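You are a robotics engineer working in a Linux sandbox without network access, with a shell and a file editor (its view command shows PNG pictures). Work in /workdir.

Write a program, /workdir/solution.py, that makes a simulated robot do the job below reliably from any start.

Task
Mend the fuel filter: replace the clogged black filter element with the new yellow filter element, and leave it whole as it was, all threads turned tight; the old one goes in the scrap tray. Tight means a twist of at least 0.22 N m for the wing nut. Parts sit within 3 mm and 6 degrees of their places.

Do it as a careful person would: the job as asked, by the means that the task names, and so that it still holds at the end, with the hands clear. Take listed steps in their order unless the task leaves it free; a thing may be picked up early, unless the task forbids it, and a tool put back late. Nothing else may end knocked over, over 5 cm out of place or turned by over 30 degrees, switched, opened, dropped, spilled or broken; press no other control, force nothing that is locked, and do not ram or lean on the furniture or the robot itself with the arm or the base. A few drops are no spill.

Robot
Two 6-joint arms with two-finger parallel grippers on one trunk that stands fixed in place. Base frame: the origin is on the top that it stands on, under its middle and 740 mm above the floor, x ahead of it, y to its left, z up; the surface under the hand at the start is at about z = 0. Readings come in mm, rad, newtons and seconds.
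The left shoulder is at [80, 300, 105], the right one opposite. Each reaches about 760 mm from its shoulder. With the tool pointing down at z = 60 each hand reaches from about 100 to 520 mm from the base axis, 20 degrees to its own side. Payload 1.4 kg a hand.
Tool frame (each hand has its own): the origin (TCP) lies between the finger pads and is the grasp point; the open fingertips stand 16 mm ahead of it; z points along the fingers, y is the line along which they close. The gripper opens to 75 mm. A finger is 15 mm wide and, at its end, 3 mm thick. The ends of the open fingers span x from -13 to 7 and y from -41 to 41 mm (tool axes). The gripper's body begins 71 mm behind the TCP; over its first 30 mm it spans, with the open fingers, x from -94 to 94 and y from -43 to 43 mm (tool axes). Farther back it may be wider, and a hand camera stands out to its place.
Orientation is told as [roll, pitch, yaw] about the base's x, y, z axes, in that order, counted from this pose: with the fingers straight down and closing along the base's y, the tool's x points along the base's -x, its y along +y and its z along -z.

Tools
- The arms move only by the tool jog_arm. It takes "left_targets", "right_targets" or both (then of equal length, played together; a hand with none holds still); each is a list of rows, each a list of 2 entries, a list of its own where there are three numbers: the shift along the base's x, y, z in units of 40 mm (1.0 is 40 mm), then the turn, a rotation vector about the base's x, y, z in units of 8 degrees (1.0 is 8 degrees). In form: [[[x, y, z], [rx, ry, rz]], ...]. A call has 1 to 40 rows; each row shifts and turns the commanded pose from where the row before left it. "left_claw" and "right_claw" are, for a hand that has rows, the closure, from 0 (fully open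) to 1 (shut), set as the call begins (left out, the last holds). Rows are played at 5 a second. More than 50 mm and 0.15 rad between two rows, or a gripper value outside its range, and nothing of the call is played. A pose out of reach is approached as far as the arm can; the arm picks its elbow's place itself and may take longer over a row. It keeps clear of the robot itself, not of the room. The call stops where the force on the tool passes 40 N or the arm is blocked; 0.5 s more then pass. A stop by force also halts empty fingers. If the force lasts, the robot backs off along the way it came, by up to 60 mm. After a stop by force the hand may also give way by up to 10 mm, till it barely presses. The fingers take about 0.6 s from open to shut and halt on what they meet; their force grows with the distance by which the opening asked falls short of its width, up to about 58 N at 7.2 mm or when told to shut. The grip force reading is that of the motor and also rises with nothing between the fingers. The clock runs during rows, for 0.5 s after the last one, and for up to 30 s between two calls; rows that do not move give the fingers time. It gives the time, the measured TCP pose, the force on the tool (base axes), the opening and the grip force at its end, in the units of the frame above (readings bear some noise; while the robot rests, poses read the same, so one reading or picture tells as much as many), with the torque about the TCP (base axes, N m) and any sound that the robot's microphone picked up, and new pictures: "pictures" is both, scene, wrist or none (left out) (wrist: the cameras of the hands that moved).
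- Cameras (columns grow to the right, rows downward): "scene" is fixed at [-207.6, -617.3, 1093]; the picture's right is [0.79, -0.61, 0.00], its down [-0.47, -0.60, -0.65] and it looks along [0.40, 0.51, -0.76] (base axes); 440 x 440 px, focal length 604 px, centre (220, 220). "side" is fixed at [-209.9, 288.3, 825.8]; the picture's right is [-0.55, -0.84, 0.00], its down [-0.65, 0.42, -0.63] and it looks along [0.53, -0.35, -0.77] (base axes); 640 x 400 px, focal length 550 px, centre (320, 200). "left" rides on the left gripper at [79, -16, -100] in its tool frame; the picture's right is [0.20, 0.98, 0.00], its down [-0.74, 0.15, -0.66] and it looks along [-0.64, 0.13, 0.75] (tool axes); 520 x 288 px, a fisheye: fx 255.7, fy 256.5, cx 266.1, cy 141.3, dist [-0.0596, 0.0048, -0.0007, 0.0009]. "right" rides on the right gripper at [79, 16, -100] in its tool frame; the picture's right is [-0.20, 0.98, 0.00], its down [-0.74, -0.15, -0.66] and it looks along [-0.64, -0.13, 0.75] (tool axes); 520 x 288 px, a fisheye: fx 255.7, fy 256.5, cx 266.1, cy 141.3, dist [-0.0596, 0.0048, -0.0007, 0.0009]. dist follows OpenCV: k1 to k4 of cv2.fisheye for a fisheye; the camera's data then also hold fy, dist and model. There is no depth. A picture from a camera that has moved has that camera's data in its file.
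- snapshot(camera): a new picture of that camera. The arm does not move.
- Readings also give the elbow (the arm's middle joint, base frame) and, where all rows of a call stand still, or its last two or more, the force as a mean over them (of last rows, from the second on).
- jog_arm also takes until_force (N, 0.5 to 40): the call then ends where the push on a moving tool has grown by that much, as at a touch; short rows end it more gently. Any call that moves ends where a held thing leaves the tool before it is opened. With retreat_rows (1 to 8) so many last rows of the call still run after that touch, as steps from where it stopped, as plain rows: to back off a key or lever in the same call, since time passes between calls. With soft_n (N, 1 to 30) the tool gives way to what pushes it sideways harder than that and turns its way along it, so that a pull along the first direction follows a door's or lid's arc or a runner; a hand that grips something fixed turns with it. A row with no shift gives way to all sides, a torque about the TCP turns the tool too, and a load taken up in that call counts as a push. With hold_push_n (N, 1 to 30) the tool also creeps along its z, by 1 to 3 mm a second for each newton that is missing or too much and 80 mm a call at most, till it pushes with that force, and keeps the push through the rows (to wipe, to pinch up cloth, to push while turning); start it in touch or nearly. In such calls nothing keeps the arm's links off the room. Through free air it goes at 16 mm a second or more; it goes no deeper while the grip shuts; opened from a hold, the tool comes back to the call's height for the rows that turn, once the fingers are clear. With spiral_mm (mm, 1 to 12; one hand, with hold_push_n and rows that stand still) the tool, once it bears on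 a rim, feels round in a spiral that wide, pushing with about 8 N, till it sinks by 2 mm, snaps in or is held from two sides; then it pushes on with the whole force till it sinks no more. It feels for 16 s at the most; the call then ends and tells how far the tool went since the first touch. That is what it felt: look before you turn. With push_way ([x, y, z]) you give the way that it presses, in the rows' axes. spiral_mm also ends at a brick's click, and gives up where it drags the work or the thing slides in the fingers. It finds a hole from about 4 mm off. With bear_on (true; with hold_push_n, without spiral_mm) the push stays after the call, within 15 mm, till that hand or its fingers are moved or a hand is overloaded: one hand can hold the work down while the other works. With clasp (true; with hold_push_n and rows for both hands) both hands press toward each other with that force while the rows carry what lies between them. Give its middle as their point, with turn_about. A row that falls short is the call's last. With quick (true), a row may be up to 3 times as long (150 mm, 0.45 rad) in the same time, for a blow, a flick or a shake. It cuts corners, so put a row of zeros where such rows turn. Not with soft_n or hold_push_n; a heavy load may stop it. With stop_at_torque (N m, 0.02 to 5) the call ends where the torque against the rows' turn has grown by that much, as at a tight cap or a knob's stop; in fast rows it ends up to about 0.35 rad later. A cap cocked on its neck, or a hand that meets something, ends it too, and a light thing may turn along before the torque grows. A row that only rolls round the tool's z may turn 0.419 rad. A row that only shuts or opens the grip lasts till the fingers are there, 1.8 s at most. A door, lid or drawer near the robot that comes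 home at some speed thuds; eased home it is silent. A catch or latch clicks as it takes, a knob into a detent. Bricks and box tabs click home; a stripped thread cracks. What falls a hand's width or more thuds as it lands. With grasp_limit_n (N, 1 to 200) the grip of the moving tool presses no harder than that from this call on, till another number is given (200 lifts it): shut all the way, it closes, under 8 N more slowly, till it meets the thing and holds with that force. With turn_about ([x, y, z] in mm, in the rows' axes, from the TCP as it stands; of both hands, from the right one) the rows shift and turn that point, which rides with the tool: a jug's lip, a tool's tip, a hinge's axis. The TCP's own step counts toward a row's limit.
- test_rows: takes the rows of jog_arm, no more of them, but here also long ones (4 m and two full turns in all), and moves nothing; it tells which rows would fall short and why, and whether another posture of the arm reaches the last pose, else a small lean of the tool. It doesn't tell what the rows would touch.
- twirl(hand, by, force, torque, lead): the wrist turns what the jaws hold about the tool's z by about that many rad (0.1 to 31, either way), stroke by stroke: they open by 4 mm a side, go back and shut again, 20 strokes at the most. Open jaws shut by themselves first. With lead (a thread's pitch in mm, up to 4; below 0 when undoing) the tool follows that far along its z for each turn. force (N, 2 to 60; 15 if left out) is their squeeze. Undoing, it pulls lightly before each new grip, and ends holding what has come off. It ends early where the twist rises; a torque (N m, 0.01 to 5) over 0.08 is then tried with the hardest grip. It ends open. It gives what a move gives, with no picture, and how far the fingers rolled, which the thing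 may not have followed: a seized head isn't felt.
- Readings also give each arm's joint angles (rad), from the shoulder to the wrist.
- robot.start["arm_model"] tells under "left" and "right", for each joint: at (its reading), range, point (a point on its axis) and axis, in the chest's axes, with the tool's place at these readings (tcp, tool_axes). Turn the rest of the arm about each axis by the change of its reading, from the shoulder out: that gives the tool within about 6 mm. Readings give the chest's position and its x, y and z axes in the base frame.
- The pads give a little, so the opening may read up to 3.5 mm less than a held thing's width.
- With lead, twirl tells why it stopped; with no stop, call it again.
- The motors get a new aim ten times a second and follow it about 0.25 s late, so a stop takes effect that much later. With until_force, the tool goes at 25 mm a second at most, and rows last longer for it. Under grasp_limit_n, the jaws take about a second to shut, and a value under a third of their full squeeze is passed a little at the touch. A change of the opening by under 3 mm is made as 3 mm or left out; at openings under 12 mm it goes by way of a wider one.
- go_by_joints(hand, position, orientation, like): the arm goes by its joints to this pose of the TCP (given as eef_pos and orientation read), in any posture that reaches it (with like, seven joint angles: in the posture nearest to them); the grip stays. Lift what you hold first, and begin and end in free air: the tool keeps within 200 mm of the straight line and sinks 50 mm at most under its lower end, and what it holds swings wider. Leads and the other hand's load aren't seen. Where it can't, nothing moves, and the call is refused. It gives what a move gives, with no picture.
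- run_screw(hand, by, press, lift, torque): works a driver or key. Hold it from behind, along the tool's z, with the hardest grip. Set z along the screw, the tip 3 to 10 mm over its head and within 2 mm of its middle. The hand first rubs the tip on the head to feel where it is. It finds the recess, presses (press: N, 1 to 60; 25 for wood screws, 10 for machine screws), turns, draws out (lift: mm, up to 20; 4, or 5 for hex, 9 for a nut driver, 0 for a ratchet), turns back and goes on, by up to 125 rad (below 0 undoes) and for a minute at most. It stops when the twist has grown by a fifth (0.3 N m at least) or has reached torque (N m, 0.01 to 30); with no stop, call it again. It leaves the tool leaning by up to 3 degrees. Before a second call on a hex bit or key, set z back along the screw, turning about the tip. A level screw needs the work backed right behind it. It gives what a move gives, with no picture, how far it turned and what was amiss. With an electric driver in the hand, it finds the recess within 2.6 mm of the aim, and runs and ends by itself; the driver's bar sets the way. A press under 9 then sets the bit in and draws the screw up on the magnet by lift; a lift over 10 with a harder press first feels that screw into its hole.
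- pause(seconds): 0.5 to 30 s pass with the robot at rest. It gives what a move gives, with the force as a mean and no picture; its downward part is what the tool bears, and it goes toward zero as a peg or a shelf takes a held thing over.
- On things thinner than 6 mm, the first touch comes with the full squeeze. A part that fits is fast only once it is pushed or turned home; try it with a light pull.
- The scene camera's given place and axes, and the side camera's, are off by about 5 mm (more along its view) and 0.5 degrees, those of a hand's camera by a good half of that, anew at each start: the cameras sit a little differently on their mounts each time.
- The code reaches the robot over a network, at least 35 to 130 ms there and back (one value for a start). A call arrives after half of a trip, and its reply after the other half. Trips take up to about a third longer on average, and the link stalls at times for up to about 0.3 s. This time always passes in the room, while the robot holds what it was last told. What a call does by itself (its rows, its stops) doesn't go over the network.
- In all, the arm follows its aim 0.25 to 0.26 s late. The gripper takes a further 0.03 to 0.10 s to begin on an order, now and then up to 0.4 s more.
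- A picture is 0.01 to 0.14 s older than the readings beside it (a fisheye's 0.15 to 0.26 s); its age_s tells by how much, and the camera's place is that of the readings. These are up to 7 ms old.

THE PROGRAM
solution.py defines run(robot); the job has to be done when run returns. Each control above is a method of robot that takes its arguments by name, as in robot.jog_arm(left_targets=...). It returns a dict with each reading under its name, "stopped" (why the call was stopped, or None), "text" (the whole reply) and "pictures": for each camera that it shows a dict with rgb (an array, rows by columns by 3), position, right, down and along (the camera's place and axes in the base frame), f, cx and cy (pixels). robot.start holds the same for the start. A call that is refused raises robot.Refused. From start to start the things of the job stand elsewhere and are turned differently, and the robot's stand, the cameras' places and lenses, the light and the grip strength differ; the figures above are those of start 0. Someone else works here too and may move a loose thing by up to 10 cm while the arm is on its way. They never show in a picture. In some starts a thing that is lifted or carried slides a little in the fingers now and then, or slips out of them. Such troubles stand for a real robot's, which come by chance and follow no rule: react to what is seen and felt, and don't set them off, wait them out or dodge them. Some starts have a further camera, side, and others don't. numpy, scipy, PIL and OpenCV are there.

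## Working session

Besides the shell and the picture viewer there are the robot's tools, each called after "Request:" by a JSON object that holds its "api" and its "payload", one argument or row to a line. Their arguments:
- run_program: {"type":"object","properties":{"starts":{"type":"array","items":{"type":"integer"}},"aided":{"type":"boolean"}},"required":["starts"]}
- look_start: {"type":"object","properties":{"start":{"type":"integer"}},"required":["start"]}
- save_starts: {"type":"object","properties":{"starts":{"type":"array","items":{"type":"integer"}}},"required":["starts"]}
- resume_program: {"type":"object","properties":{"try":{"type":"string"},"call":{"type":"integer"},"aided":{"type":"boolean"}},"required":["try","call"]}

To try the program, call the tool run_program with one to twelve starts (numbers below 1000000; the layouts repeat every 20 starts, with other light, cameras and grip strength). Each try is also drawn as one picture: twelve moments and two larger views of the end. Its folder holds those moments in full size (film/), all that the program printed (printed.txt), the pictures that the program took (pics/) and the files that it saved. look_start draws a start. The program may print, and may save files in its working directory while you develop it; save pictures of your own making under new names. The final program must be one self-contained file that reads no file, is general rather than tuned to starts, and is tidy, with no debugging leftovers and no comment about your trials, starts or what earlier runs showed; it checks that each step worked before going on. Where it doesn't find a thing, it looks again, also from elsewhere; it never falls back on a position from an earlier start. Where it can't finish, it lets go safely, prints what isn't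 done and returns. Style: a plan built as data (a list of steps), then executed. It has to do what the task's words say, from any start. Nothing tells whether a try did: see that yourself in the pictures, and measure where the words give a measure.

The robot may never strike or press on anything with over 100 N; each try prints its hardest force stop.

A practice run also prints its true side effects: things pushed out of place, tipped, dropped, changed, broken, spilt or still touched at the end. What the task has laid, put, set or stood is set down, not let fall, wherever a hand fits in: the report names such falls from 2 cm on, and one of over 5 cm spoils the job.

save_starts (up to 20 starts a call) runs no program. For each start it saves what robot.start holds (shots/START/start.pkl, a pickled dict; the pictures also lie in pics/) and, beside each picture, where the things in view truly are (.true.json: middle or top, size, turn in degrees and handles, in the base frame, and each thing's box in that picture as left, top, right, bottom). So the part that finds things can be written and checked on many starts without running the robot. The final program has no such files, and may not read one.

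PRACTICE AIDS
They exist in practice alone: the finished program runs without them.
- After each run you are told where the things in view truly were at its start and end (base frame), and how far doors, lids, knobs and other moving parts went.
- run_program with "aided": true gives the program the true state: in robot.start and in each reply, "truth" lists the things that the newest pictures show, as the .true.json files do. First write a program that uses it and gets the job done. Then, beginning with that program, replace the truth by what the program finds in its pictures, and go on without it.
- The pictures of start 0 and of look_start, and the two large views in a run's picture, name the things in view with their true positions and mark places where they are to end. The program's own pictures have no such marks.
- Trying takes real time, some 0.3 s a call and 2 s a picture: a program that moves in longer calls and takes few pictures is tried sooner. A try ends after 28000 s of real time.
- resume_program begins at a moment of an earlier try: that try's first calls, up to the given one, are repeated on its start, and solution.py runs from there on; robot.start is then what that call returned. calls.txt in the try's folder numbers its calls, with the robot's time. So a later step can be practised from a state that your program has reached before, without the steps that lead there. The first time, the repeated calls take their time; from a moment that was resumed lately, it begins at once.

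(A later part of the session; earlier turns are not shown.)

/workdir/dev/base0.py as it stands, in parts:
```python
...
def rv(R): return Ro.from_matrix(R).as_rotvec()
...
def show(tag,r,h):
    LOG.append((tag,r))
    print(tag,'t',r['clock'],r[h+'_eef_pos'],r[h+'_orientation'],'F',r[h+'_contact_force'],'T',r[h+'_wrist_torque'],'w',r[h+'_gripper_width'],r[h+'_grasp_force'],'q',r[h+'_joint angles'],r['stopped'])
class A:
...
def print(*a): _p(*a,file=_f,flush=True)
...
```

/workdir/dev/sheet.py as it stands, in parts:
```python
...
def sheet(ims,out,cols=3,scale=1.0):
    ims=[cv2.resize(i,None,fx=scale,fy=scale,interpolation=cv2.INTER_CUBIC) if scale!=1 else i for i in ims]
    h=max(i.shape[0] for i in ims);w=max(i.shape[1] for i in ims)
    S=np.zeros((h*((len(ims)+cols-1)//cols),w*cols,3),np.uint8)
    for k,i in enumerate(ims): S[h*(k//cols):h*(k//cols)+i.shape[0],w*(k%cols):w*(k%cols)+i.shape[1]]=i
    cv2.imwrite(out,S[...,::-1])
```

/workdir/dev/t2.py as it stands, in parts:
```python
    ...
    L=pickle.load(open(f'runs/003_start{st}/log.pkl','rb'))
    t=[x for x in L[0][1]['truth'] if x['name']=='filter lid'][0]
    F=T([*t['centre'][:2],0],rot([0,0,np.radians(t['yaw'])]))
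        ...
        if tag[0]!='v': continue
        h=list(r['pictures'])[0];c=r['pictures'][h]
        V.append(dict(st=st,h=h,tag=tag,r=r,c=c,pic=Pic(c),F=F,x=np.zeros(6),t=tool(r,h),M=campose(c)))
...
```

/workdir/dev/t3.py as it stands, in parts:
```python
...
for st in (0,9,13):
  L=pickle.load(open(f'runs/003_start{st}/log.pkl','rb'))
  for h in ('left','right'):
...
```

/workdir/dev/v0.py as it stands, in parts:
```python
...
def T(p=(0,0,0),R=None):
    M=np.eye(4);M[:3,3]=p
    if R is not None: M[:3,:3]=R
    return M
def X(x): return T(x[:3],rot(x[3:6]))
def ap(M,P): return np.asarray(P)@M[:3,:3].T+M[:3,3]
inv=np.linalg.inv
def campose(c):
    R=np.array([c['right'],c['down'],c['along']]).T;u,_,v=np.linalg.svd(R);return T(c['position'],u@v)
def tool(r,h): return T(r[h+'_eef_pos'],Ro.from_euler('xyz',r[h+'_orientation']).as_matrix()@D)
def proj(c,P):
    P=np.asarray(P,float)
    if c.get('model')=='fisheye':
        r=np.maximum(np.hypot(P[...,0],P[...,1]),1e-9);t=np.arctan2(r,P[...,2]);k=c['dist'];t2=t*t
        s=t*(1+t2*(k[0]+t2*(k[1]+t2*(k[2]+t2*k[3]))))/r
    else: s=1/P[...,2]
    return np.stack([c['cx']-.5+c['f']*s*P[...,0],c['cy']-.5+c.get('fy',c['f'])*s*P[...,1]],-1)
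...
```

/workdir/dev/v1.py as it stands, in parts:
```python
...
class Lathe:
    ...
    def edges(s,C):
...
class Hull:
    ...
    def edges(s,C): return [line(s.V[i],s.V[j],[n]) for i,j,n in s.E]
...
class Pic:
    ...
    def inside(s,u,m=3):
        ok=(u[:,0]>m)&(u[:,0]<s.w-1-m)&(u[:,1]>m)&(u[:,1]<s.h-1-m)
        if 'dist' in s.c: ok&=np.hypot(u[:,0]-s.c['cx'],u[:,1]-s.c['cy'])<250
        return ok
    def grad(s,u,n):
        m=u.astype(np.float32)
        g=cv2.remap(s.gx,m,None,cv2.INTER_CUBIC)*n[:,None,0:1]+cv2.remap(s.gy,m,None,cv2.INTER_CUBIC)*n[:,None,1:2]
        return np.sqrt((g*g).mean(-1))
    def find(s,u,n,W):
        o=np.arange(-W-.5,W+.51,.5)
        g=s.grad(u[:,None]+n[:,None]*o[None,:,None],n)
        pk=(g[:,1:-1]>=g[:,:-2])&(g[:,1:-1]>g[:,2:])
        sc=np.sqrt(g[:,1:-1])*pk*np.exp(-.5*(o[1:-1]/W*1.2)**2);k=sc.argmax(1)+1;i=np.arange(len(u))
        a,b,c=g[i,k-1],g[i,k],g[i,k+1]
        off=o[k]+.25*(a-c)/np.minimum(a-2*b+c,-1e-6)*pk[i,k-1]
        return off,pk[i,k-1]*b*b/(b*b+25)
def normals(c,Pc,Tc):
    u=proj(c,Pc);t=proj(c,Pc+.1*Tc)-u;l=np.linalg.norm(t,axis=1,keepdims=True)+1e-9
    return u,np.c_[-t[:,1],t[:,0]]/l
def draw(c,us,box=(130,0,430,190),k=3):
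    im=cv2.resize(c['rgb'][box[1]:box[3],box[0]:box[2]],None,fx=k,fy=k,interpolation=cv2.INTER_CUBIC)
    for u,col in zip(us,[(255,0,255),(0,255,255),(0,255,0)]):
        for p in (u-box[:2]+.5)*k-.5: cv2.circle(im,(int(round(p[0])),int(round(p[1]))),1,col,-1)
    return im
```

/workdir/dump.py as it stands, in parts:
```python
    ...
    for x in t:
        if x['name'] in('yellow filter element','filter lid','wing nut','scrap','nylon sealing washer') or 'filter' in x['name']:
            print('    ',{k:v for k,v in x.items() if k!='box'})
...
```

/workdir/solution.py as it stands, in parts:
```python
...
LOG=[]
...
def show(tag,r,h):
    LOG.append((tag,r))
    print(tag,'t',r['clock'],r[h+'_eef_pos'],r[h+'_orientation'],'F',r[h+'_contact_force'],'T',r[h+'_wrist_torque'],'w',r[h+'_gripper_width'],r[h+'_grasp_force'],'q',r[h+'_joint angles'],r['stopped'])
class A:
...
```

View /workdir/pics/a.png

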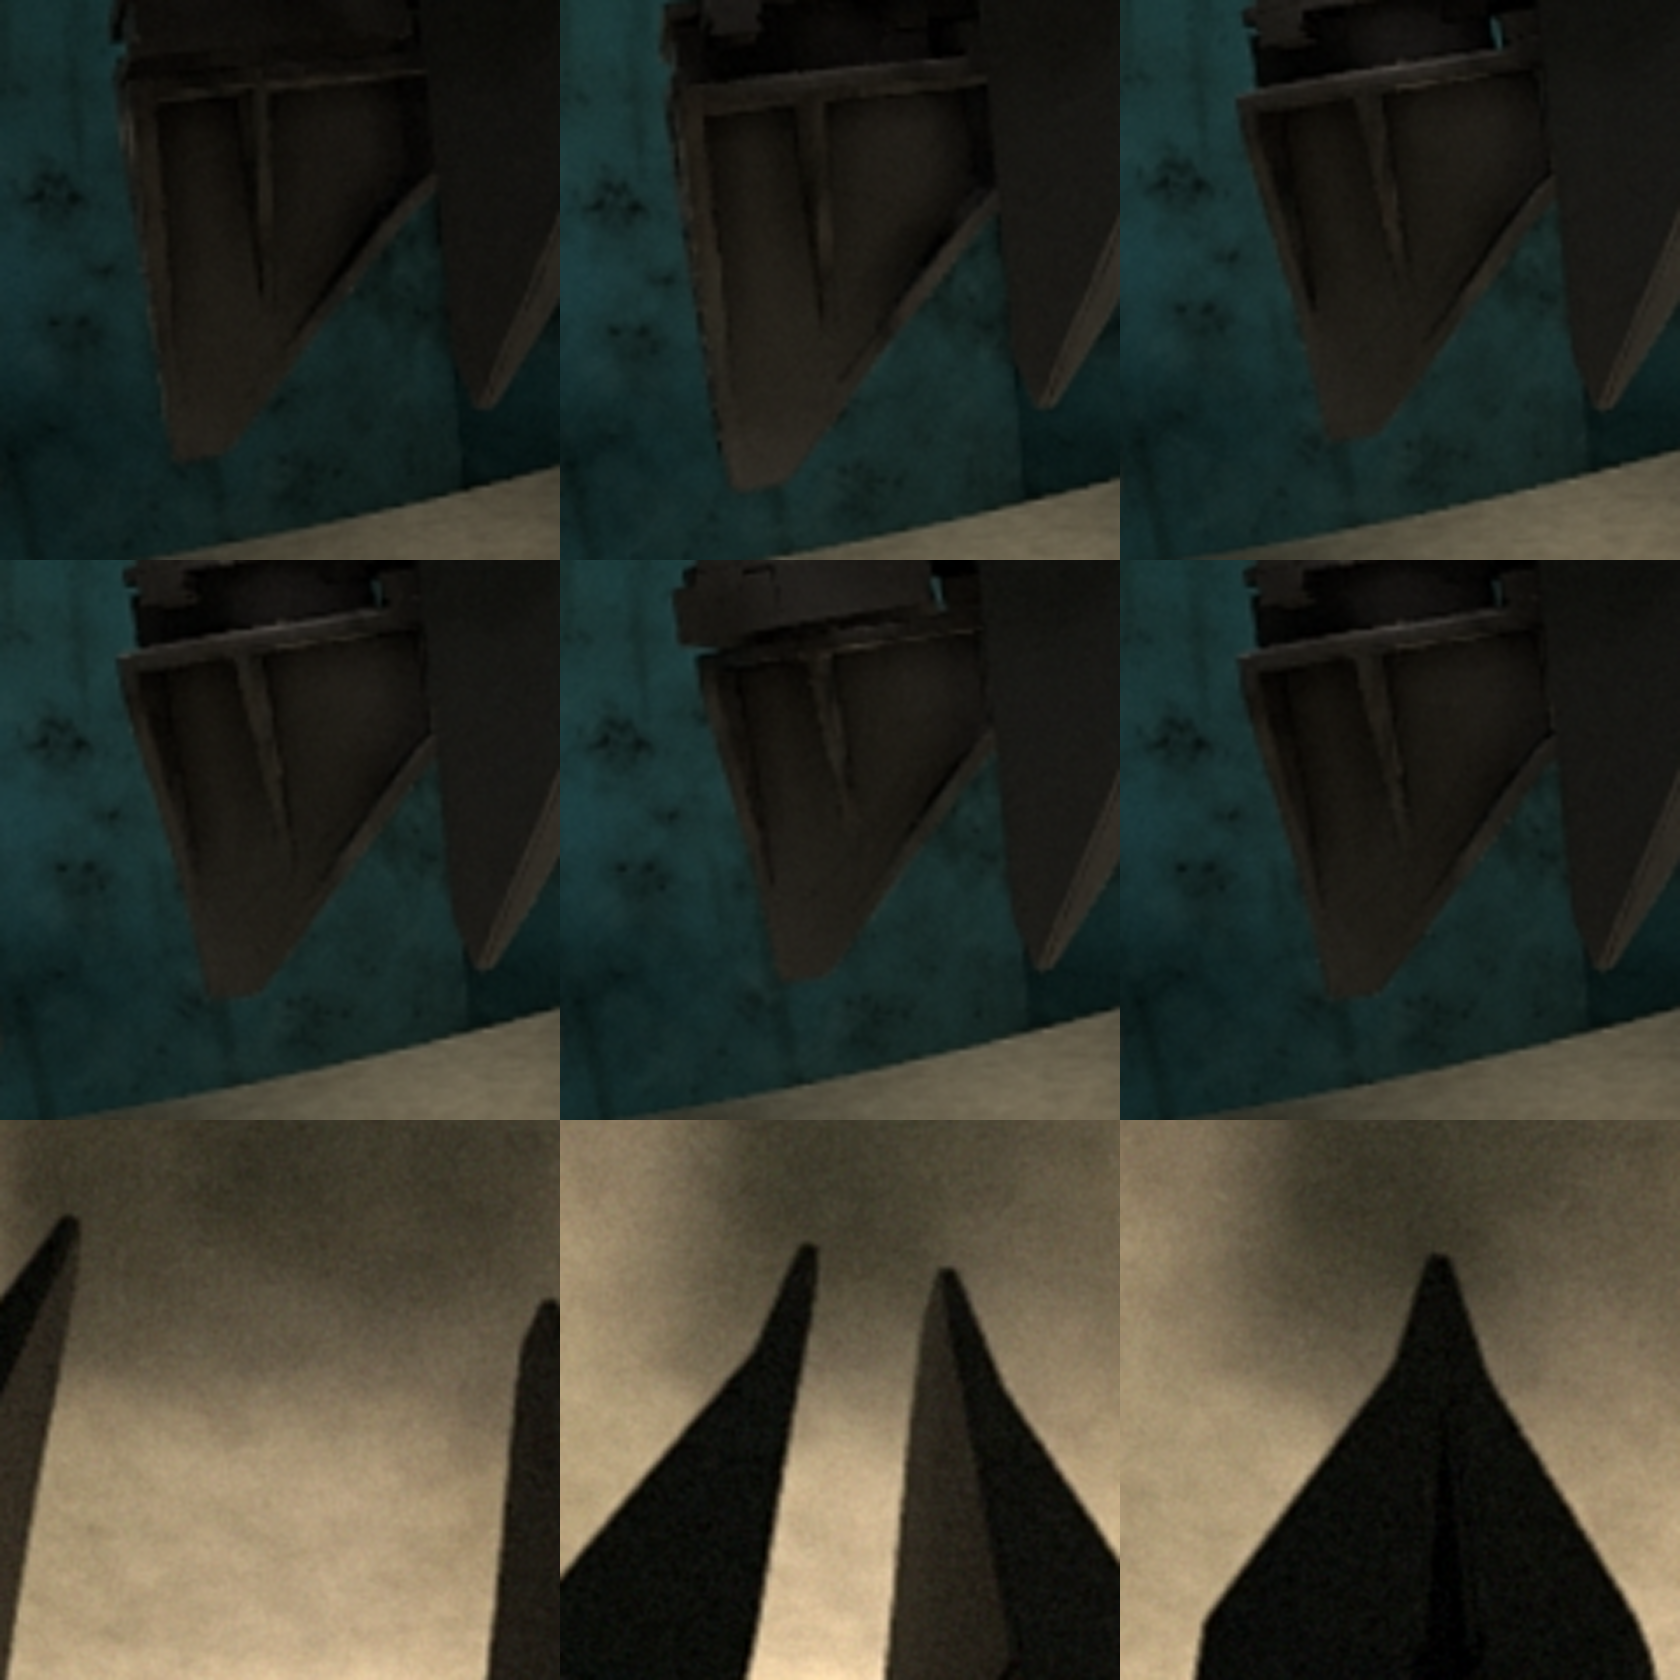

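```bash
cd /workdir; cat > dev/t4.py <<'E'
from v1 import *
L=pickle.load(open('runs/004_start12/log.pkl','rb'))
for t,r in L[1:]:
    x=[l for l in r['text'].split('\n') if not l.startswith(('left_','right_','chest','clock','left joints','right joints'))]
    if x: print(t,str(x)[:250]);break
G=dict(xf=6.5,xf2=7,t0=1.5,xk=7,t1=5.5,zk=-8,xb=7,t2=22,zb=-55,xt=-2.5,xbb=-38,y0=0,y1=0,y2=0)
K=list(G)
def fingers(g,w):
    S=[]
    for s in(-1,1):
        V=[(g['xf'],g['y0'],16),(g['xf2'],g['y1'],-20),(g['xf'],g['t0'],16),(g['xk'],g['t1'],g['zk']),(g['xb'],g['t2'],g['zb']),(g['xt'],g['y0'],16),(g['xbb'],g['y2'],-40)]
        S.append(Hull([(x,s*(w/2+y),z) for x,y,z in V],[(0,1,12),(0,2,4),(2,3,12),(3,4,16),(0,5,5),(5,6,16)]))
    return S
V={}
def add(key,r,h): V.setdefault(key,[]).append(dict(c=r['pictures'][h],pic=Pic(r['pictures'][h]),w=r[h+'_gripper_width'],B=inv(tool(r,h))@campose(r['pictures'][h])))
for t,r in L:
    if t=='f': add((12,'left'),r,'left')
for st in (0,2,9,13):
    for t,r in pickle.load(open(f'runs/003_start{st}/log.pkl','rb'))[1:]:
        if t=='claw' or '-100' in t: h=list(r['pictures'])[0];add((st,h),r,h)
for st in range(20):
    r=pickle.load(open(f'shots/{st}/start.pkl','rb'))
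    for h in('left','right'): add((st,h),r,h)
B0={}
for h in('left','right'):
    B=np.mean([v['B'] for k in V if k[1]==h for v in V[k]],0);u,_,vv=np.linalg.svd(B[:3,:3]);B[:3,:3]=u@vv;B0[h]=B;print(h,B[:3,3],rv(B[:3,:3])*57.2958)
def lin(v,h,x,S,W,Ss=()):
    B=T(x[:3])@B0[h]@X(np.r_[0,0,0,x[3:]]);P,Tn,g=edges(S,B[:3,3]);Bi=inv(B);u,n=normals(v['c'],ap(Bi,P),Tn@Bi[:3,:3].T)
    inner=np.where(g<6,-1,1)*B[1,3]<v['w']/2
    ok=v['pic'].inside(u)&np.where(g%6==0,~inner,np.where(g%6>=4,inner,True));P,u,n=P[ok],u[ok],n[ok]
    if W is None: return u,n
    off,w=v['pic'].find(u,n,W)
    J=np.stack([((proj(v['c'],ap(inv(T((x+e)[:3])@B0[h]@X(np.r_[0,0,0,(x+e)[3:]])),P))-u)*n).sum(1)/1e-4 for e in np.eye(6)*1e-4]+[((proj(v['c'],ap(Bi,edges(s,B[:3,3])[0][ok]))-u)*n).sum(1)/1e-3 for s in Ss],1)
    return J,off,w/(1+(off/(W/4))**2)
xs={k:np.zeros(6) for k in V};g0=np.array(list(G.values()),float);gv=g0.copy();pr=np.diag([.1]*3+[57.3**2/.09]*3)
for k in V:
    v=V[k][-1];best=[]
    for a in np.arange(-8,8.1,1):
      for b in np.arange(-8,8.1,1):
        for c in(-6,-3,0,3,6): best.append(B0[k[1]][:3,:3]@[a,b,c])
    best=np.array(best);S=fingers(G,75);P,Tn,g=edges(S,0);Bi=inv(B0[k[1]]);u,n=normals(v['c'],ap(Bi,P),Tn@Bi[:3,:3].T);m=g%6>0
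    gr=v['pic'].grad(proj(v['c'],ap(Bi,P[m][:,None]-best[None])),n[m]);xs[k][:3]=best[(gr/(gr+15)).sum(0).argmax()]
for it,W in enumerate((5,5,4,4,3,3,2,2,2,1.5,1.5,1.5)):
    H=np.diag([100 if k=='zb' else .3 for k in K]);b=H@(g0-gv)
    for k in V:
      for rep in range(2):
        R=[lin(v,k[1],xs[k],fingers(dict(zip(K,gv)),v['w']),W,[fingers(dict(zip(K,gv+e)),v['w']) for e in np.eye(len(K))*1e-3] if rep else ()) for v in V[k]]
        J,off,w=[np.concatenate(z) for z in zip(*R)];A=J.T@(J*w[:,None]);bb=J.T@(w*off);Ai=inv(A[:6,:6]+pr);b6=bb[:6]-pr@xs[k]
        xs[k]=xs[k]+Ai@b6
      H=H+A[6:,6:]-A[6:,:6]@Ai@A[:6,6:];b=b+bb[6:]-A[6:,:6]@Ai@b6
    gv+=np.linalg.solve(H,b)
G=dict(zip(K,gv.round(2).tolist()));print(G)
for k in list(V)[:9]: print(k,xs[k]*[1,1,1,57.3,57.3,57.3])
a=np.array([np.r_[B0[k[1]][:3,:3].T@xs[k][:3],xs[k][:3]] for k in V]);print(np.median(a,0),a.mean(0),a.std(0))
sheet([draw(v['c'],[lin(v,'left',xs[12,'left'],fingers(G,v['w']),None)[0]],(150,70,380,230),2.5) for v in V[12,'left'][:4:3]],'pics/a.png',2)
E
python3 dev/t4.py
```

```text
up ['left hand out of reach, approached as far as the arm can: row 5 (row 5: the arm would meet the other arm; short by 0.0 mm and 0.087 rad)']
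left [  78.27  -17.23 -101.25] [-34.33 -27.95  74.72]
right [  78.45   17.65 -100.33] [-29.49 -36.21  96.83]
{'xf': 6.61, 'xf2': 7.15, 't0': 2.83, 'xk': 6.84, 't1': 7.5, 'zk': -10.99, 'xb': 6.87, 't2': 25.73, 'zb': -55.0, 'xt': -6.8, 'xbb': -52.99, 'y0': 0.09, 'y1': 0.95, 'y2': 2.15}
(12, 'left') [ 3.61 -0.62  1.79 -0.01 -0.25 -0.08]
(0, 'left') [-0.91  2.58  1.33  0.05  0.04  0.12]
(0, 'right') [ 1.64 -1.74  1.08  0.21  0.14  0.17]
(2, 'left') [-2.01  1.84  1.06  0.02 -0.09 -0.01]
(2, 'right') [ 2.97 -2.82 -0.8  -0.04 -0.11 -0.06]
(9, 'left') [-0.74 -2.73 -2.22 -0.08  0.03  0.24]
(9, 'right') [ 0.66 -4.72 -1.09 -0.18  0.11 -0.13]
(13, 'left') [ 4.55  2.61  1.74 -0.    0.19  0.  ]
(13, 'right') [ 1.94 -2.83  1.93  0.02  0.04  0.05]
[-0.04 -1.48 -0.36  1.67 -0.47  1.18] [-0.46 -1.48 -0.05  1.44 -0.53  0.93] [2.3  2.09 3.19 2.74 2.24 2.55]
```

View /workdir/pics/a.png

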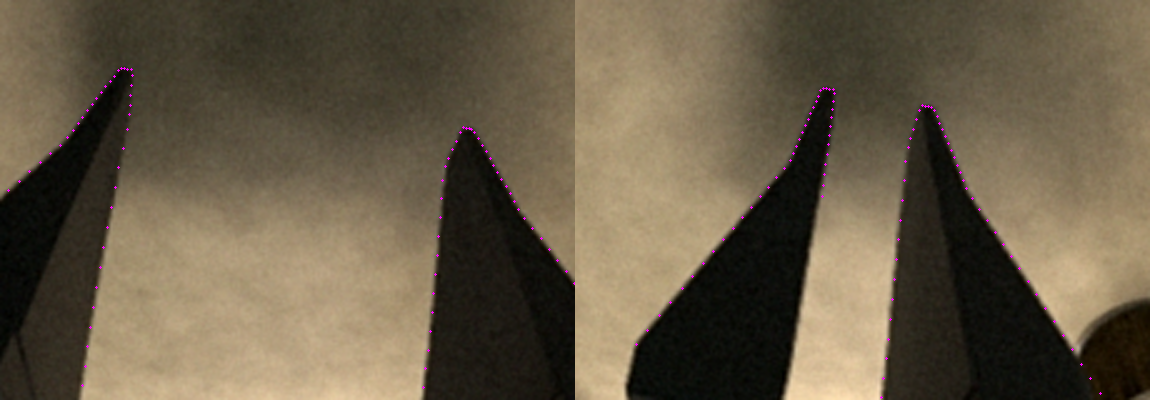

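```bash
mkdir -p /workdir/src; cd /workdir/src; cat > 10_geom.py <<'E'
"""Replace the element of a fuel filter.

The filter is a stack on one stud: element, spring, lid, washer, wing nut. The parts are found by
fitting their outlines to the pictures. The filter's bolted base serves as the reference from which
each arm learns how far its hand truly is from where it is read. Lengths are in mm, angles in rad.
"""
from collections import namedtuple

import cv2
import numpy as np
from scipy.spatial import ConvexHull
from scipy.spatial.transform import Rotation

# ---------------------------------------------------------------------------------------- geometry

DEG = np.pi / 180
UP = np.array([0.0, 0.0, 1.0])
FINGERS_DOWN = np.diag([-1.0, 1.0, -1.0])
inv = np.linalg.inv
norm = np.linalg.norm


class Trouble(Exception):
    """A step could not be done."""


def turn(vector):
    return cv2.Rodrigues(np.asarray(vector, float))[0]


def turn_vector(matrix):
    return Rotation.from_matrix(matrix[:3, :3]).as_rotvec()


def frame(origin=(0, 0, 0), axes=None):
    pose = np.eye(4)
    pose[:3, 3] = origin
    if axes is not None:
        pose[:3, :3] = axes
    return pose


def upright(origin, yaw=0.0):
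    return frame(origin, turn(yaw * UP))


def carry(pose, points):
    return np.asarray(points, float) @ pose[:3, :3].T + pose[:3, 3]


def raised(pose, height):
    return frame(height * UP) @ pose


def motion(step, pivot):
    """The rigid motion that turns about pivot by step[3:] and shifts by step[:3]."""
    axes = turn(step[3:])
    return frame(pivot - axes @ pivot + step[:3], axes)


def step_between(a, b):
    """The shift and turn that take pose a to pose b."""
    return np.r_[b[:3, 3] - a[:3, 3], turn_vector(b[:3, :3] @ a[:3, :3].T)]


def wrapped(angle, period=2 * np.pi):
    return (angle + period / 2) % period - period / 2


def yaw_of(pose):
    return np.arctan2(pose[1, 0], pose[0, 0])


def tilt_of(pose):
    return np.arccos(np.clip(pose[2, 2], -1, 1))


def spread(*sigmas):
    return np.diag(np.square(np.maximum(sigmas, 1e-5)))

E
cat > 20_shapes.py <<'E'

# ------------------------------------------------------------------------------------------ shapes

def segment(a, b, count):
    """Points along a straight edge, and their tangents."""
    a, b = np.asarray(a, float), np.asarray(b, float)
    share = (np.arange(count) + 0.5) / count
    return a + np.outer(share, b - a), np.tile((b - a) / norm(b - a), (count, 1))


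class Lathe:
    """A solid of revolution, given by its (radius, height) profile from the bottom up."""

    def __init__(self, profile, rings=(), plain=()):
        self.profile = np.array(profile, float)
        self.rings = []
        for radius, z in [p for i, p in enumerate(profile) if i not in plain] + list(rings):
            a = np.linspace(0, 2 * np.pi, 72 if radius > 18 else 36 if radius > 7 else 20, endpoint=False)
            self.rings.append((np.c_[radius * np.cos(a), radius * np.sin(a), 0 * a + z],
                               np.c_[-np.sin(a), np.cos(a), 0 * a]))

    def edges(self, eye):
        found = list(self.rings)
        for (r0, z0), (r1, z1) in zip(self.profile[:-1], self.profile[1:]):
            if z1 - z0 < 3:
                continue
            cosine = (r0 + (r1 - r0) * (eye[2] - z0) / (z1 - z0)) / max(norm(eye[:2]), 1e-6)
            for side in (-1, 1) if abs(cosine) < 1 else ():
                a = np.arctan2(eye[1], eye[0]) + side * np.arccos(cosine)
                out = np.array([np.cos(a), np.sin(a)])
                found.append(segment([*r0 * out, z0], [*r1 * out, z1], int(2 + (z1 - z0) / 3)))
        return found

    def hides(self, points, eye, skin=0.12):
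        ray = eye - points
        rise = np.where(abs(ray[:, 2]) < 1e-6, 1e-6, ray[:, 2])
        hidden = np.zeros(len(points), bool)
        for (r0, z0), (r1, z1) in zip(self.profile[:-1], self.profile[1:]):
            if z1 - z0 < 2 * skin:
                continue
            ends = (np.array([[z0 + 0.01], [z1 - 0.01]]) - points[:, 2]) / rise
            first, last = np.maximum(ends.min(0), 0), np.minimum(ends.max(0), 1)
            slope = (r1 - r0) / (z1 - z0)
            radius, growth = r0 - skin + slope * (points[:, 2] - z0), slope * rise
            a = (ray[:, :2] ** 2).sum(1) - growth ** 2
            b = (points * ray)[:, :2].sum(1) - radius * growth
            c = (points[:, :2] ** 2).sum(1) - radius ** 2
            t = np.stack([first, last, np.clip(-b / np.maximum(a, 1e-9), first, last)])
            hidden |= (first < last) & ((a * t * t + 2 * b * t + c).min(0) < 0)
        return hidden


class Hull:
    """A convex solid; lines names the edges that show, as (corner, corner, number of points)."""

    def __init__(self, corners, lines=()):
        self.faces = np.unique(ConvexHull(corners).equations.round(6), axis=0)
        self.lines = [segment(corners[i], corners[j], count) for i, j, count in lines]

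    def edges(self, eye):
        return self.lines

    def hides(self, points, eye, skin=0.1):
        outside = points @ self.faces[:, :3].T + self.faces[:, 3] + skin
        rate = (eye - points) @ self.faces[:, :3].T
        t = -outside / np.where(abs(rate) < 1e-9, 1e-9, rate)
        return np.where(rate < 0, t, 0).max(1).clip(0) < np.where(rate >= 0, t, 1).min(1).clip(None, 1)


class Lines:
    """Edges that hide nothing."""

    def __init__(self, lines):
        self.lines = lines

    def edges(self, eye):
        return self.lines

    def hides(self, points, eye):
        return np.zeros(len(points), bool)


def box(low, high):
    return Hull([(x, y, z) for x in (low[0], high[0]) for y in (low[1], high[1]) for z in (low[2], high[2])])


def prism(outline, z0, z1, count, with_foot=False):
    n = len(outline)
    lines = [(k + i, k + (i + 1) % n, count) for k in ((0, n) if with_foot else (n,)) for i in range(n)]
    return Hull([(*p, z) for z in (z0, z1) for p in outline], lines)


def hexagon(x, y, radius):
    return [(x + radius * np.cos(a), y + radius * np.sin(a)) for a in np.arange(6) * np.pi / 3]


def finger_outline(opening, eye):
    """The fingers' outline, in the tool frame, as the hand's own camera sees it."""
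    corners = np.array([(6.6, 0.1, 16), (7.15, 0.95, -20), (6.6, 2.83, 16), (6.85, 7.5, -11),
                        (6.87, 25.7, -55), (-6.8, 0.1, 16), (-53, 2.15, -40)])
    lines = []
    for side in (-1, 1):
        at = (corners + [0, opening / 2, 0]) * [1, side, 1]
        inner = [(0, 5, 5), (5, 6, 16)] if side * eye[1] < opening / 2 else [(0, 1, 12)]
        lines += [segment(at[i], at[j], n) for i, j, n in [(0, 2, 4), (2, 3, 12), (3, 4, 16)] + inner]
    return [Lines(lines)]


def finger_bodies(opening):
    """What the fingers hide, with a small margin."""
    tip = [(x, y, 17) for x in (-7.5, 7.5) for y in (-0.7, 3.8)]
    knee = [(x, y, -11) for x in (-31, 7.5) for y in (-0.3, 8.5)]
    root = [(x, y, -75) for x in (-84, 7.5) for y in (0, 35)]
    return [Hull((np.array(piece) + [0, opening / 2, 0]) * [1, side, 1])
            for side in (-1, 1) for piece in (tip + knee, knee + root)]

E
cat > 25_parts.py <<'E'

def wing(side):
    outline = [(8, 2), (20.5, 13), (20.5, 18), (17, 21), (12.5, 20), (8, 12)]
    corners = [(side * x, y, z) for y in (-2.3, 2.3) for x, z in outline]
    lines = [(k + i, k + i + 1, n) for k in (0, 6) for i, n in enumerate((6, 3, 2, 2, 4))]
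    return Hull(corners, lines + [(i, i + 6, 2) for i in (1, 2, 3)])


CORNERS = ((1, 1), (-1, 1), (-1, -1), (1, -1))
STUD_TOP = 122.0
BASE = ([prism([(59.8 * a, 49.8 * b) for a, b in CORNERS], 0, 9.8, 30, with_foot=True)]
        + [prism(hexagon(48.4 * a, 38.6 * b, 7.15), 9.8, 15.4, 2) for a, b in CORNERS]
        + [Lathe([(32.75, 9.8), (32.75, 44)]),
           Lathe([(3.9, 44), (3.9, STUD_TOP)], plain=[0])]
        + [box((30 * side, -10, 15), (46 * side, 10, 35)) for side in (-1, 1)]
        + [box((46 * side, -6, 19), (60 * side, 6, 31)) for side in (-1, 1)])

# shape: stands on z = 0; seat: the height of its foot in the whole filter; width: between the fingers;
# hold: how far over its foot the fingertips take it
Kind = namedtuple("Kind", "shape radius height seat width hold")
ELEMENT = Kind([Lathe([(27, 0), (27, 50)], rings=[(5.5, 50)])], 27, 50, 16, 54, 33)
KINDS = {
    "old element": ELEMENT,
    "new element": ELEMENT,
    "spring": Kind([Lathe([(8, 0), (8, 20)])], 8, 20, 66, 16, 5),
    "lid": Kind([Lathe([(34, 0), (34, 3.7), (32.6, 3.7), (32.6, 34.7), (27.1, 44), (12.5, 45.1), (12.5, 57)],
                       rings=[(5, 57)], plain=[2])], 34, 57, 44, 25, 47),
    "washer": Kind([Lathe([(11.5, 0), (11.5, 8.2)], rings=[(5, 8.2)])], 11.5, 8.2, 101, 22.6, 1.5),
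    "wing nut": Kind([Lathe([(8.75, 0), (8.75, 12.4)], rings=[(4.9, 12.4)]), wing(1), wing(-1)],
                     20.5, 21, 109.2, 17.5, 2),
}

E
cat > 30_vision.py <<'E'

# ------------------------------------------------------------------------------------------ vision

Fit = namedtuple("Fit", "pose step information score count")


class View:
    """One picture with the pose of its camera. screens lists the (shape, pose) of what blocks it."""

    def __init__(self, picture, pose=None, screens=()):
        self.lens = picture
        self.pose = self.given_pose(picture) if pose is None else pose
        self.screens = list(screens)
        self.rgb = cv2.GaussianBlur(picture["rgb"].astype(np.float32), (0, 0), 0.6)
        self.rgb *= 190 / max(np.percentile(self.rgb, 95), 60)
        self.slopes = [cv2.Scharr(self.rgb, -1, *order) / 32 for order in ((1, 0), (0, 1))]
        self.focal = np.array([picture["f"], picture.get("fy", picture["f"])])
        self.centre = np.array([picture["cx"], picture["cy"]]) - 0.5
        self.fisheye = picture.get("model") == "fisheye"

    @staticmethod
    def given_pose(picture):
        u, _, v = np.linalg.svd(np.array([picture["right"], picture["down"], picture["along"]]).T)
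        return frame(picture["position"], u @ v)

    def pixels(self, points):
        p = (points - self.pose[:3, 3]) @ self.pose[:3, :3]
        if self.fisheye:
            off_axis = np.maximum(np.hypot(p[..., 0], p[..., 1]), 1e-9)
            angle = np.arctan2(off_axis, p[..., 2])
            scale = angle * np.polyval([*self.lens["dist"][::-1], 1], angle ** 2) / off_axis
        else:
            scale = 1 / np.maximum(p[..., 2], 1)
        return self.centre + self.focal * p[..., :2] * scale[..., None]

    def contains(self, pixels):
        size = np.array(self.rgb.shape[1::-1])
        inside = ((pixels > 2) & (pixels < size - 3)).all(-1)
        return inside & (norm(pixels - self.centre, axis=-1) < 0.97 * self.focal[0]) if self.fisheye else inside

    def screened(self, points, screens=()):
        hidden = np.zeros(len(points), bool)
        for shape, pose in [*self.screens, *screens]:
            back = inv(pose)
            local, eye = carry(back, points), carry(back, self.pose[:3, 3])
            for solid in shape:
                hidden |= solid.hides(local, eye)
        return hidden

    @staticmethod
    def sample(image, pixels, method=cv2.INTER_LINEAR):
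        return cv2.remap(image, np.clip(pixels, -9, 2000).astype(np.float32), None, method)

    def outline(self, shape, pose, screens=(), whole=False):
        """The edge points of a shape that the camera can see: in space, in pixels, and their normals."""
        eye = carry(inv(pose), self.pose[:3, 3])
        points, tangents = (np.vstack(a) for a in zip(*[e for solid in shape for e in solid.edges(eye)]))
        seen = ~np.any([solid.hides(points, eye) for solid in shape], axis=0)
        points, tangents = carry(pose, points[seen]), tangents[seen] @ pose[:3, :3].T
        pixels = self.pixels(points)
        along = self.pixels(points + 0.1 * tangents) - pixels
        normals = along[:, ::-1] * [-1, 1] / (norm(along, axis=1, keepdims=True) + 1e-9)
        seen = slice(None) if whole else self.contains(pixels) & ~self.screened(points, screens)
        return points[seen], pixels[seen], normals[seen]

    def contrast(self, pixels, normals, method=cv2.INTER_LINEAR):
        """How strong an edge with each point's normal is at that point's trial pixels."""
        gx, gy = (self.sample(s, pixels, method) for s in self.slopes)
        nx, ny = normals[:, None, :1], normals[:, None, 1:]
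        across = np.sqrt(np.square(gx * nx + gy * ny).mean(-1))
        along = np.sqrt(np.square(gy * nx - gx * ny).mean(-1))
        return across, along

    def nearest_edges(self, pixels, normals, reach):
        """For each point, the distance along its normal to the likeliest edge, and a weight."""
        offsets = np.arange(-reach - 0.5, reach + 0.51, 0.5)
        g, along = self.contrast(pixels[:, None] + normals[:, None] * offsets[:, None], normals, cv2.INTER_CUBIC)
        peak = (g[:, 1:-1] >= g[:, :-2]) & (g[:, 1:-1] > g[:, 2:]) & (g > 1.3 * along)[:, 1:-1]
        best = (np.sqrt(g[:, 1:-1]) * peak * np.exp(-0.72 * (offsets[1:-1] / reach) ** 2)).argmax(1)
        rows = np.arange(len(pixels))
        a, b, c = (g[rows, best + k] for k in range(3))
        found = peak[rows, best]
        fine = found * 0.25 * (a - c) / np.minimum(a - 2 * b + c, -1e-6)
        return offsets[best + 1] + fine, found * b * b / (b * b + 9)

    def match(self, points, normals, shifts, screens=()):
        """How well an outline lies on edges when it is shifted in space by each of shifts."""
        moved = points[:, None] + shifts
        pixels = self.pixels(moved)
        across, along = self.contrast(pixels, normals)
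        edge = np.maximum(across - along, 0)
        seen = self.contains(pixels)
        return (seen * edge / (edge + 4)).sum(0) / np.maximum(seen.sum(0), 0.7 * len(points))

    def refine(self, shape, pose, prior, pivot, screens, step, reaches):
        stiffness = inv(prior)
        for reach in reaches:
            points, pixels, normals = self.outline(shape, motion(step, pivot) @ pose, screens)
            if len(points) < 12:
                return Fit(pose, np.zeros(6), np.zeros((6, 6)), 0.0, 0)
            gap, weight = self.nearest_edges(pixels, normals, reach)
            pull = np.stack([((self.pixels(points + 0.01 * e) - pixels) * normals).sum(1) * 100
                             for e in np.eye(3)], 1)
            slope = np.c_[pull, np.cross(points - pivot - step[:3], pull)]
            change = np.zeros(6)
            for _ in range(4):
                trust = 2 * weight / (1 + ((gap - slope @ change) / max(0.35, reach / 5)) ** 2)
                information = slope.T @ (slope * trust[:, None])
                change = np.linalg.solve(information + stiffness, slope.T @ (trust * gap) - stiffness @ step)
            step = step + change
        score = (weight * np.exp(-2 * (gap - slope @ change) ** 2)).mean()
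        return Fit(motion(step, pivot) @ pose, step, information, score, len(points))

    def fit(self, shape, pose, prior, pivot=None, screens=(), tries=3):
        """Fit a shape to the picture, starting from a pose whose error has the covariance prior."""
        pivot = pose[:3, 3] if pivot is None else pivot
        points, pixels, normals = self.outline(shape, pose, screens)
        if len(points) < 12:
            return Fit(pose, np.zeros(6), np.zeros((6, 6)), 0.0, 0)
        middle = points.mean(0)
        pull = (self.pixels(middle + np.eye(3)) - self.pixels(middle)).T
        slope = np.c_[pull, np.cross(middle - pivot, pull)]
        blur = slope @ prior @ slope.T + 0.05 * np.eye(2)
        span = int(min(3.5 * np.sqrt(blur.diagonal().max()), 40))
        grid = np.mgrid[-span:span + 1, -span:span + 1].reshape(2, -1).T
        rarity = (grid @ inv(blur) * grid).sum(1)
        grid, rarity = grid[rarity < 13], rarity[rarity < 13]
        few = slice(None, None, 1 + len(points) // 200)
        across, along = self.contrast(pixels[few, None] + grid, normals[few])
        edge = np.maximum(across - along, 0)
        merit = (edge / (edge + 4)).mean(0) - 0.003 * rarity
        fits = []
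        while len(fits) < tries and merit.max() > 0:
            shift = grid[merit.argmax()]
            merit[(norm(grid - shift, axis=1) < 4) | (merit < 0.75 * merit.max())] = 0
            start = prior @ slope.T @ inv(blur) @ shift
            reaches = (6, 5, 4, 3, 3, 2, 2, 1.5, 1.5) if span > 12 else (3, 2, 2, 1.5, 1.5)
            fits.append(self.refine(shape, pose, prior, pivot, screens, start, reaches))
        if not fits:
            return Fit(pose, np.zeros(6), np.zeros((6, 6)), 0.0, len(points))
        return max(fits, key=lambda f: f.score - 0.003 * f.step @ inv(prior) @ f.step)

E
cat > 40_arm.py <<'E'

# --------------------------------------------------------------------------------------------- arm

FULL_OPENING = 75.0
FINGERTIP = np.array([0.0, 0.0, 16.0])
HAND_WEIGHT_AT = np.array([-40.0, 0.0, -110.0])
STILL = [[0.0, 0.0, 0.0], [0.0, 0.0, 0.0]]


def hand_pose(tips, yaw, lean=0.0):
    """The tool pose with the fingertips at tips, facing yaw, the fingers leaning ahead by lean."""
    axes = turn(yaw * UP) @ turn([0, -lean, 0]) @ FINGERS_DOWN
    return frame(np.asarray(tips, float) - axes @ FINGERTIP, axes)


class Arm:
    """One arm, moved in true poses. It keeps a running estimate of the errors of its readings:
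    joint zeros (6), sag under weight (4), the pose of its foot (6) and of its fingers (6)."""

    def __init__(self, robot, side):
        self.robot, self.side = robot, side
        model = robot.start["arm_model"][side]
        self.used = [i for i, axis in enumerate(model["axis"]) if any(axis)]
        self.zero, self.limits, self.points, self.axes = (
            np.array(model[key], float)[self.used] for key in ("at", "range", "point", "axis"))
        self.axes /= norm(self.axes, axis=1, keepdims=True)
        self.chest = frame(robot.start["chest position"], np.transpose(robot.start["chest axes"]))
        self.tool = frame(model["tcp"], Rotation.from_matrix(np.transpose(model["tool_axes"])).as_matrix())
        self.foot = carry(self.chest, self.points[0]) * [1, 1, 0]
        self.errors = np.r_[np.zeros(6), np.array([0.35, 0.85, 1, 1]) * DEG, np.zeros(12)]
        self.doubt = spread(*np.array([0.5, 0.8, 0.8, 3, 1.5, 2.5, 0.4, 0.3, 2, 2]) * DEG,
                            8, 6, 4, 0.8 * DEG, 0.8 * DEG, 1 * DEG, 0.4, 0.4, 1, *[0.2 * DEG] * 3)
        self.mount = np.eye(4)
        self.reply, self.joints, self.read, self.opening = None, None, None, None
        self.take_in(robot.start)
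        self.aim = self.read
        self.home = self.pose
        self.mount = inv(self.read) @ View.given_pose(robot.start["pictures"][side])

    def take_in(self, reply):
        self.reply = reply
        self.joints = np.array(self.reading("joint angles"))[self.used]
        axes = Rotation.from_euler("xyz", self.reading("orientation")).as_matrix() @ FINGERS_DOWN
        self.read = frame(self.reading("eef_pos"), axes)
        self.opening = self.reading("gripper_width")

    def reading(self, name):
        return self.reply[f"{self.side}_{name}"]

    def forward(self, joints):
        """The tool pose as it is read at these joint angles, and its Jacobian."""
        pose, points, axes = self.chest, [], []
        for point, axis, angle in zip(self.points, self.axes, joints - self.zero):
            points.append(carry(pose, point))
            axes.append(pose[:3, :3] @ axis)
            pose = pose @ motion(np.r_[0, 0, 0, axis * angle], point)
        pose = pose @ self.tool
        return pose, np.c_[np.cross(axes, pose[:3, 3] - points), axes].T

    def truly(self, joints):
        """The true tool pose at these joint angles, and its Jacobian by the errors."""
        pose, slope = self.forward(joints)
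        load = -(slope[:3].T + np.cross(slope[3:].T, pose[:3, :3] @ HAND_WEIGHT_AT))[1:5, 2] / 300
        e = self.errors
        pose, slope = self.forward(joints + e[:6] + np.r_[0, e[6:10] * load, 0])
        pose = motion(e[10:16], self.foot) @ pose @ frame(e[16:19], turn(e[19:]))
        by_foot = np.eye(6)
        by_foot[:3, 3:] = np.cross(np.eye(3), pose[:3, 3] - self.foot).T
        return pose, np.c_[slope, slope[:, 1:5] * load, by_foot, np.kron(np.eye(2), pose[:3, :3])]

    @property
    def pose(self):
        return self.truly(self.joints)[0] @ inv(self.forward(self.joints)[0]) @ self.read

    def bearing(self, point):
        return np.arctan2(point[1] - self.foot[1], point[0] - self.foot[0])

    def solve(self, pose, joints=None):
        """The joint angles for a true pose, or None."""
        if joints is None:
            bearing = self.bearing(pose[:3, 3])
            roll = wrapped(yaw_of(pose) + np.pi - bearing)
            joints = np.array([bearing * self.axes[0, 2], 0.3, 1.5, 1.2, np.pi / 2, roll * self.axes[0, 2]])
        for _ in range(15):
            now, slope = self.truly(joints)
            miss = step_between(now, pose)
            if norm(miss * [1, 1, 1, 200, 200, 200]) < 0.03:
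                return joints
            change = np.linalg.lstsq(slope[:, :6], miss, rcond=None)[0]
            joints = joints + change / max(1, abs(change).max() / 0.5)
        return None

    def reaches(self, pose, margin=0.03):
        joints = self.solve(pose)
        return (joints is not None and joints[2] > 0.6
                and (joints > self.limits[:, 0] + margin).all() and (joints < self.limits[:, 1] - margin).all())

    def jog(self, steps, opening=None, **options):
        """Play steps (shift in mm, turn in rad). Returns whether they all ran as given."""
        if opening is not None:
            options[f"{self.side}_claw"] = float(np.clip(1 - opening / FULL_OPENING, 0, 1))
        for first in range(0, len(steps), 40):
            batch = np.array(steps[first:first + 40], float)
            rows = [[(s[:3] / 40).tolist(), (s[3:] / (8 * DEG)).tolist()] for s in batch]
            self.take_in(self.robot.jog_arm(**{f"{self.side}_targets": rows}, **options))
            for step in batch:
                self.aim = motion(step, self.aim[:3, 3]) @ self.aim
            cut_short = self.reply["stopped"] or "out of reach" in self.reply["text"]
            if cut_short or "hold_push_n" in options or "soft_n" in options:
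                self.aim = self.read
            if cut_short:
                return False
        return True

    def move(self, *poses, pace=20.0, swing=0.12, rest=1, **options):
        """Go through true poses on straight lines, by at most pace mm and swing rad a row."""
        steps, last = [], self.aim
        for pose in poses:
            joints = self.solve(pose)
            if joints is None:
                raise Trouble(f"the {self.side} hand does not reach {pose[:3, 3].round()}")
            aim = self.forward(joints)[0]
            step = step_between(last, aim)
            count = int(max(norm(step[:3]) / pace, norm(step[3:]) / swing)) + 1
            steps += [step / count] * count
            last = aim
        return self.jog(steps + [np.zeros(6)] * rest, **options)

    def grip(self, opening, force=200):
        self.jog([np.zeros(6)] * 2, opening=opening, grasp_limit_n=force)

    def look(self):
        """A picture from the hand's camera, taken at rest."""
        self.jog([np.zeros(6)], pictures="wrist")
        pose = self.pose
        view = View(self.reply["pictures"][self.side], pose @ self.mount, [(finger_bodies(self.opening), pose)])
        return view

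    def find_fingers(self, view, prior):
        """Correct the camera's place on the hand by the fingers' outline. Returns the doubt left."""
        own = View(view.lens, self.mount)
        fit = own.fit(finger_outline(self.opening, self.mount[:3, 3]), np.eye(4), prior, self.mount[:3, 3])
        if fit.score < 0.5:
            return prior
        self.mount = inv(fit.pose) @ self.mount
        return inv(inv(prior) + fit.information)

    def find_self(self, view, shape, pose, screens=(), learn=True):
        """Correct a view's pose by a fixed shape that it shows, and learn from that."""
        hand, slope = self.pose, self.truly(self.joints)[1]
        play = (slope[:, :6] @ spread(*np.array([0.09, 0.04, 0.04, 0.06, 0.08, 0.1]) * DEG) @ slope[:, :6].T
                + spread(0.2, 0.2, 0.2, *[0.05 * DEG] * 3))
        prior = slope @ self.doubt @ slope.T + play
        fit = view.fit(shape, pose, prior, hand[:3, 3], screens)
        if fit.score < 0.3 or fit.count < 40:
            return fit
        correction = inv(motion(fit.step, hand[:3, 3]))
        view.pose = correction @ view.pose
        view.screens = [(body, correction @ at) for body, at in view.screens]
        if learn:
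            gain = self.doubt @ slope.T @ inv(prior)
            for _ in range(2):
                self.errors = self.errors + gain @ step_between(self.pose, correction @ hand)
                if norm(fit.step[3:]) < DEG:
                    break
            self.doubt = self.doubt - gain @ (prior - inv(inv(prior) + fit.information)) @ gain.T
        return fit

E
cat > ../dev/hook.py <<'E'

# ---- development logging
import pickle as _pk, traceback as _tb, time as _tm
np.set_printoptions(precision=2, suppress=True, linewidth=200)
_out = open("out.txt", "w"); LOG = []; FITS = []; TRUTH = {}
def note(*a): print(f"[{len(LOG)}]", *a, file=_out, flush=True)
class Spy:
    def __init__(s, robot):
        s.r = robot; s.start = robot.start; s.Refused = robot.Refused
        TRUTH.update({t['name']: t for t in robot.start.get('truth', [])})
    def __getattr__(s, k):
        def call(**kw):
            r = getattr(s.r, k)(**kw)
            TRUTH.update({t['name']: t for t in r.get('truth', [])})
            for p in r['pictures'].values(): p['call'] = len(LOG)
            LOG.append((k, kw, r))
            extra = [l for l in r['text'].split('\n') if not l.startswith(('left_', 'right_', 'chest', 'clock', 'left joints', 'right joints'))]
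            if extra and k != 'snapshot': note('   >>', str(extra)[:330])
            return r
        return call
_fit = View.fit
def _fit_logged(self, shape, pose, prior, pivot=None, screens=(), **kw):
    f = _fit(self, shape, pose, prior, pivot, screens, **kw)
    name = next((n for n, k in KINDS.items() if k.shape is shape), 'base' if len(shape) > 8 else 'other')
    FITS.append(dict(call=self.lens.get('call'), fish=self.fisheye, size=self.rgb.shape, name=name, cam=self.pose.copy(), pose0=pose, prior=prior, pivot=pivot, pose=f.pose, score=f.score, count=f.count,
                     px=self.outline(shape, f.pose, screens)[1].astype(np.float32)))
    return f
View.fit = _fit_logged
def tr(name):
    t = TRUTH.get(name)
    return t and (t['centre'], t['yaw'], t['tilt'])
def dg(s): return np.r_[s[:3], s[3:] / DEG]
def _save(robot):
    for k, kw, r in LOG:
        r.pop('text', None)
        for p in r['pictures'].values(): p['rgb'] = cv2.imencode('.png', p['rgb'])[1]
    _pk.dump(dict(start=robot.start, log=LOG, fits=FITS), open('log.pkl', 'wb'))
def run(robot):
    t0 = _tm.process_time()
    try: main(Spy(robot))
    except Exception: note(_tb.format_exc()); print(_tb.format_exc()[-600:])
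    finally: note('cpu', _tm.process_time() - t0); _save(robot)
E
cat > ../dev/e1.py <<'E'
def main(robot):
    t=TRUTH['filter lid'];F=upright([*t['centre'][:2],0],t['yaw']*DEG);c=F[:3,3]
    a=Arm(robot,'left' if c[1]>0 else 'right');az=a.bearing(c);u=np.array([np.cos(az),np.sin(az),0])
    def at(k,z): return [Moved(s,z) for s in k.shape]
    class Moved:
        def __init__(s,o,z): s.o=o;s.d=z*UP
        def edges(s,e): return [(p+s.d,t) for p,t in s.o.edges(e-s.d)]
        def hides(s,p,e): return s.o.hides(p-s.d,e-s.d)
    whole=BASE+at(KINDS['lid'],44)+at(KINDS['washer'],101)
    N=KINDS['wing nut'];nut=raised(F,109.2)
    a.move(hand_pose(a.foot+[220,0,150],0,.05))
    a.move(hand_pose(c-110*u+150*UP,az,.05))
    pr=spread(3,3,3,*[.3*DEG]*3)
    for w in (75,25,55):
        a.grip(w);v=a.look();pr=a.find_fingers(v,pr);note('mount',a.mount[:3,3],FITS[-1]['score'])
    def see(tag):
        nonlocal nut
        v=a.look();f=a.find_self(v,whole,F,[(N.shape,nut)])
        g=v.fit(N.shape,nut,spread(.3,.3,1,.01,.01,.1),screens=[(whole,F)]);nut=g.pose
        note(tag,dg(f.step),'%.2f'%f.score,'nut',nut[:3,3]-c,'%.1f %.2f'%(yaw_of(nut)/DEG,g.score),tr('wing nut'))
        nut=upright([*c[:2],nut[2,3]],yaw_of(nut))
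    for dr,z,y,l in ((-60,150,0,.05),(-60,150,0,.05),(0,165,0,.2),(0,142,0,.1),(0,142,1.4,.1),(0,142,0,.1),(0,142,-1.4,.1),(0,142,0,.1)):
        a.move(hand_pose(c+dr*u+z*UP,az+y,l));see('cal')
    note(a.errors[:10]/DEG,dg(a.errors[10:16]),dg(a.errors[16:]))
    rng=np.random.default_rng(0)
    for mode in ('plain','rest8','dither3','dither1.5','dither5','circle'):
        E=[]
        for i in range(8):
            P=hand_pose(c+145*UP+rng.uniform(-3,3,3),az,.1)
            a.move(P,rest=8 if mode=='rest8' else 1)
            if mode[0] in 'dc':
                J=a.forward(a.joints)[1];pts=[np.zeros(6)]
                for k in range(10):
                    if mode[0]=='d': pts.append(J@(np.array([1,1,-1,2,2,2])*float(mode[6:])/330*(-1)**k*(1-k/10)))
                    else: pts.append(np.r_[np.cos(k*1.57),np.sin(k*1.57),0,0,0,0]*3*(1-k/10))
                a.jog(list(np.diff(pts+[np.zeros(6)]*2,axis=0)))
            E.append(dg(step_between(a.aim,a.read)))
        note(mode,np.mean(E,0),np.std(E,0))
    lean=.06
    for k in range(26):
        y0=az+wrapped(yaw_of(nut)-az+.5,np.pi)-.5;y1=az+np.pi/2
        z=nut[2,3]+2.5
        now=az+wrapped(yaw_of(a.pose)+np.pi-az)
        a.move(*[hand_pose(c+(z if k else 142)*UP,y,lean) for y in np.linspace(now,y0,10)[1:]],opening=58,swing=.4,quick=True)
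        a.move(hand_pose(c+z*UP,y0,lean),pace=8);see('pre')
        if k and nut[2,3]>123:break
        z=nut[2,3]+2.5
        a.grip(0,30);note('grip',a.opening,dg(step_between(a.aim,a.read)),a.reading('contact_force'),a.reading('wrist_torque'))
        ys=np.linspace(y0,y1,25)[1:]
        for part in np.array_split(ys,8 if k==0 else 1):
            a.move(*[hand_pose(c+(z+(y-y0)/2/np.pi*1.25)*UP,y,lean) for y in part],swing=.145)
            note('turned',a.opening,dg(step_between(a.aim,a.read)),a.reading('contact_force'),a.reading('wrist_torque'))
        nut=upright(nut[:3,3]+.6*UP,yaw_of(nut)+y1-y0)
        a.grip(58)
        if k==7: break
E
cat > ../mk.sh <<'E'
#!/bin/sh
# mk.sh exp.py : library + logging + experiment
cd /workdir; cat src/[1-8]*.py dev/hook.py $1 > solution.py; python3 -m py_compile solution.py
E
chmod +x ../mk.sh; ../mk.sh dev/e1.py
```

```text
(no output)
```

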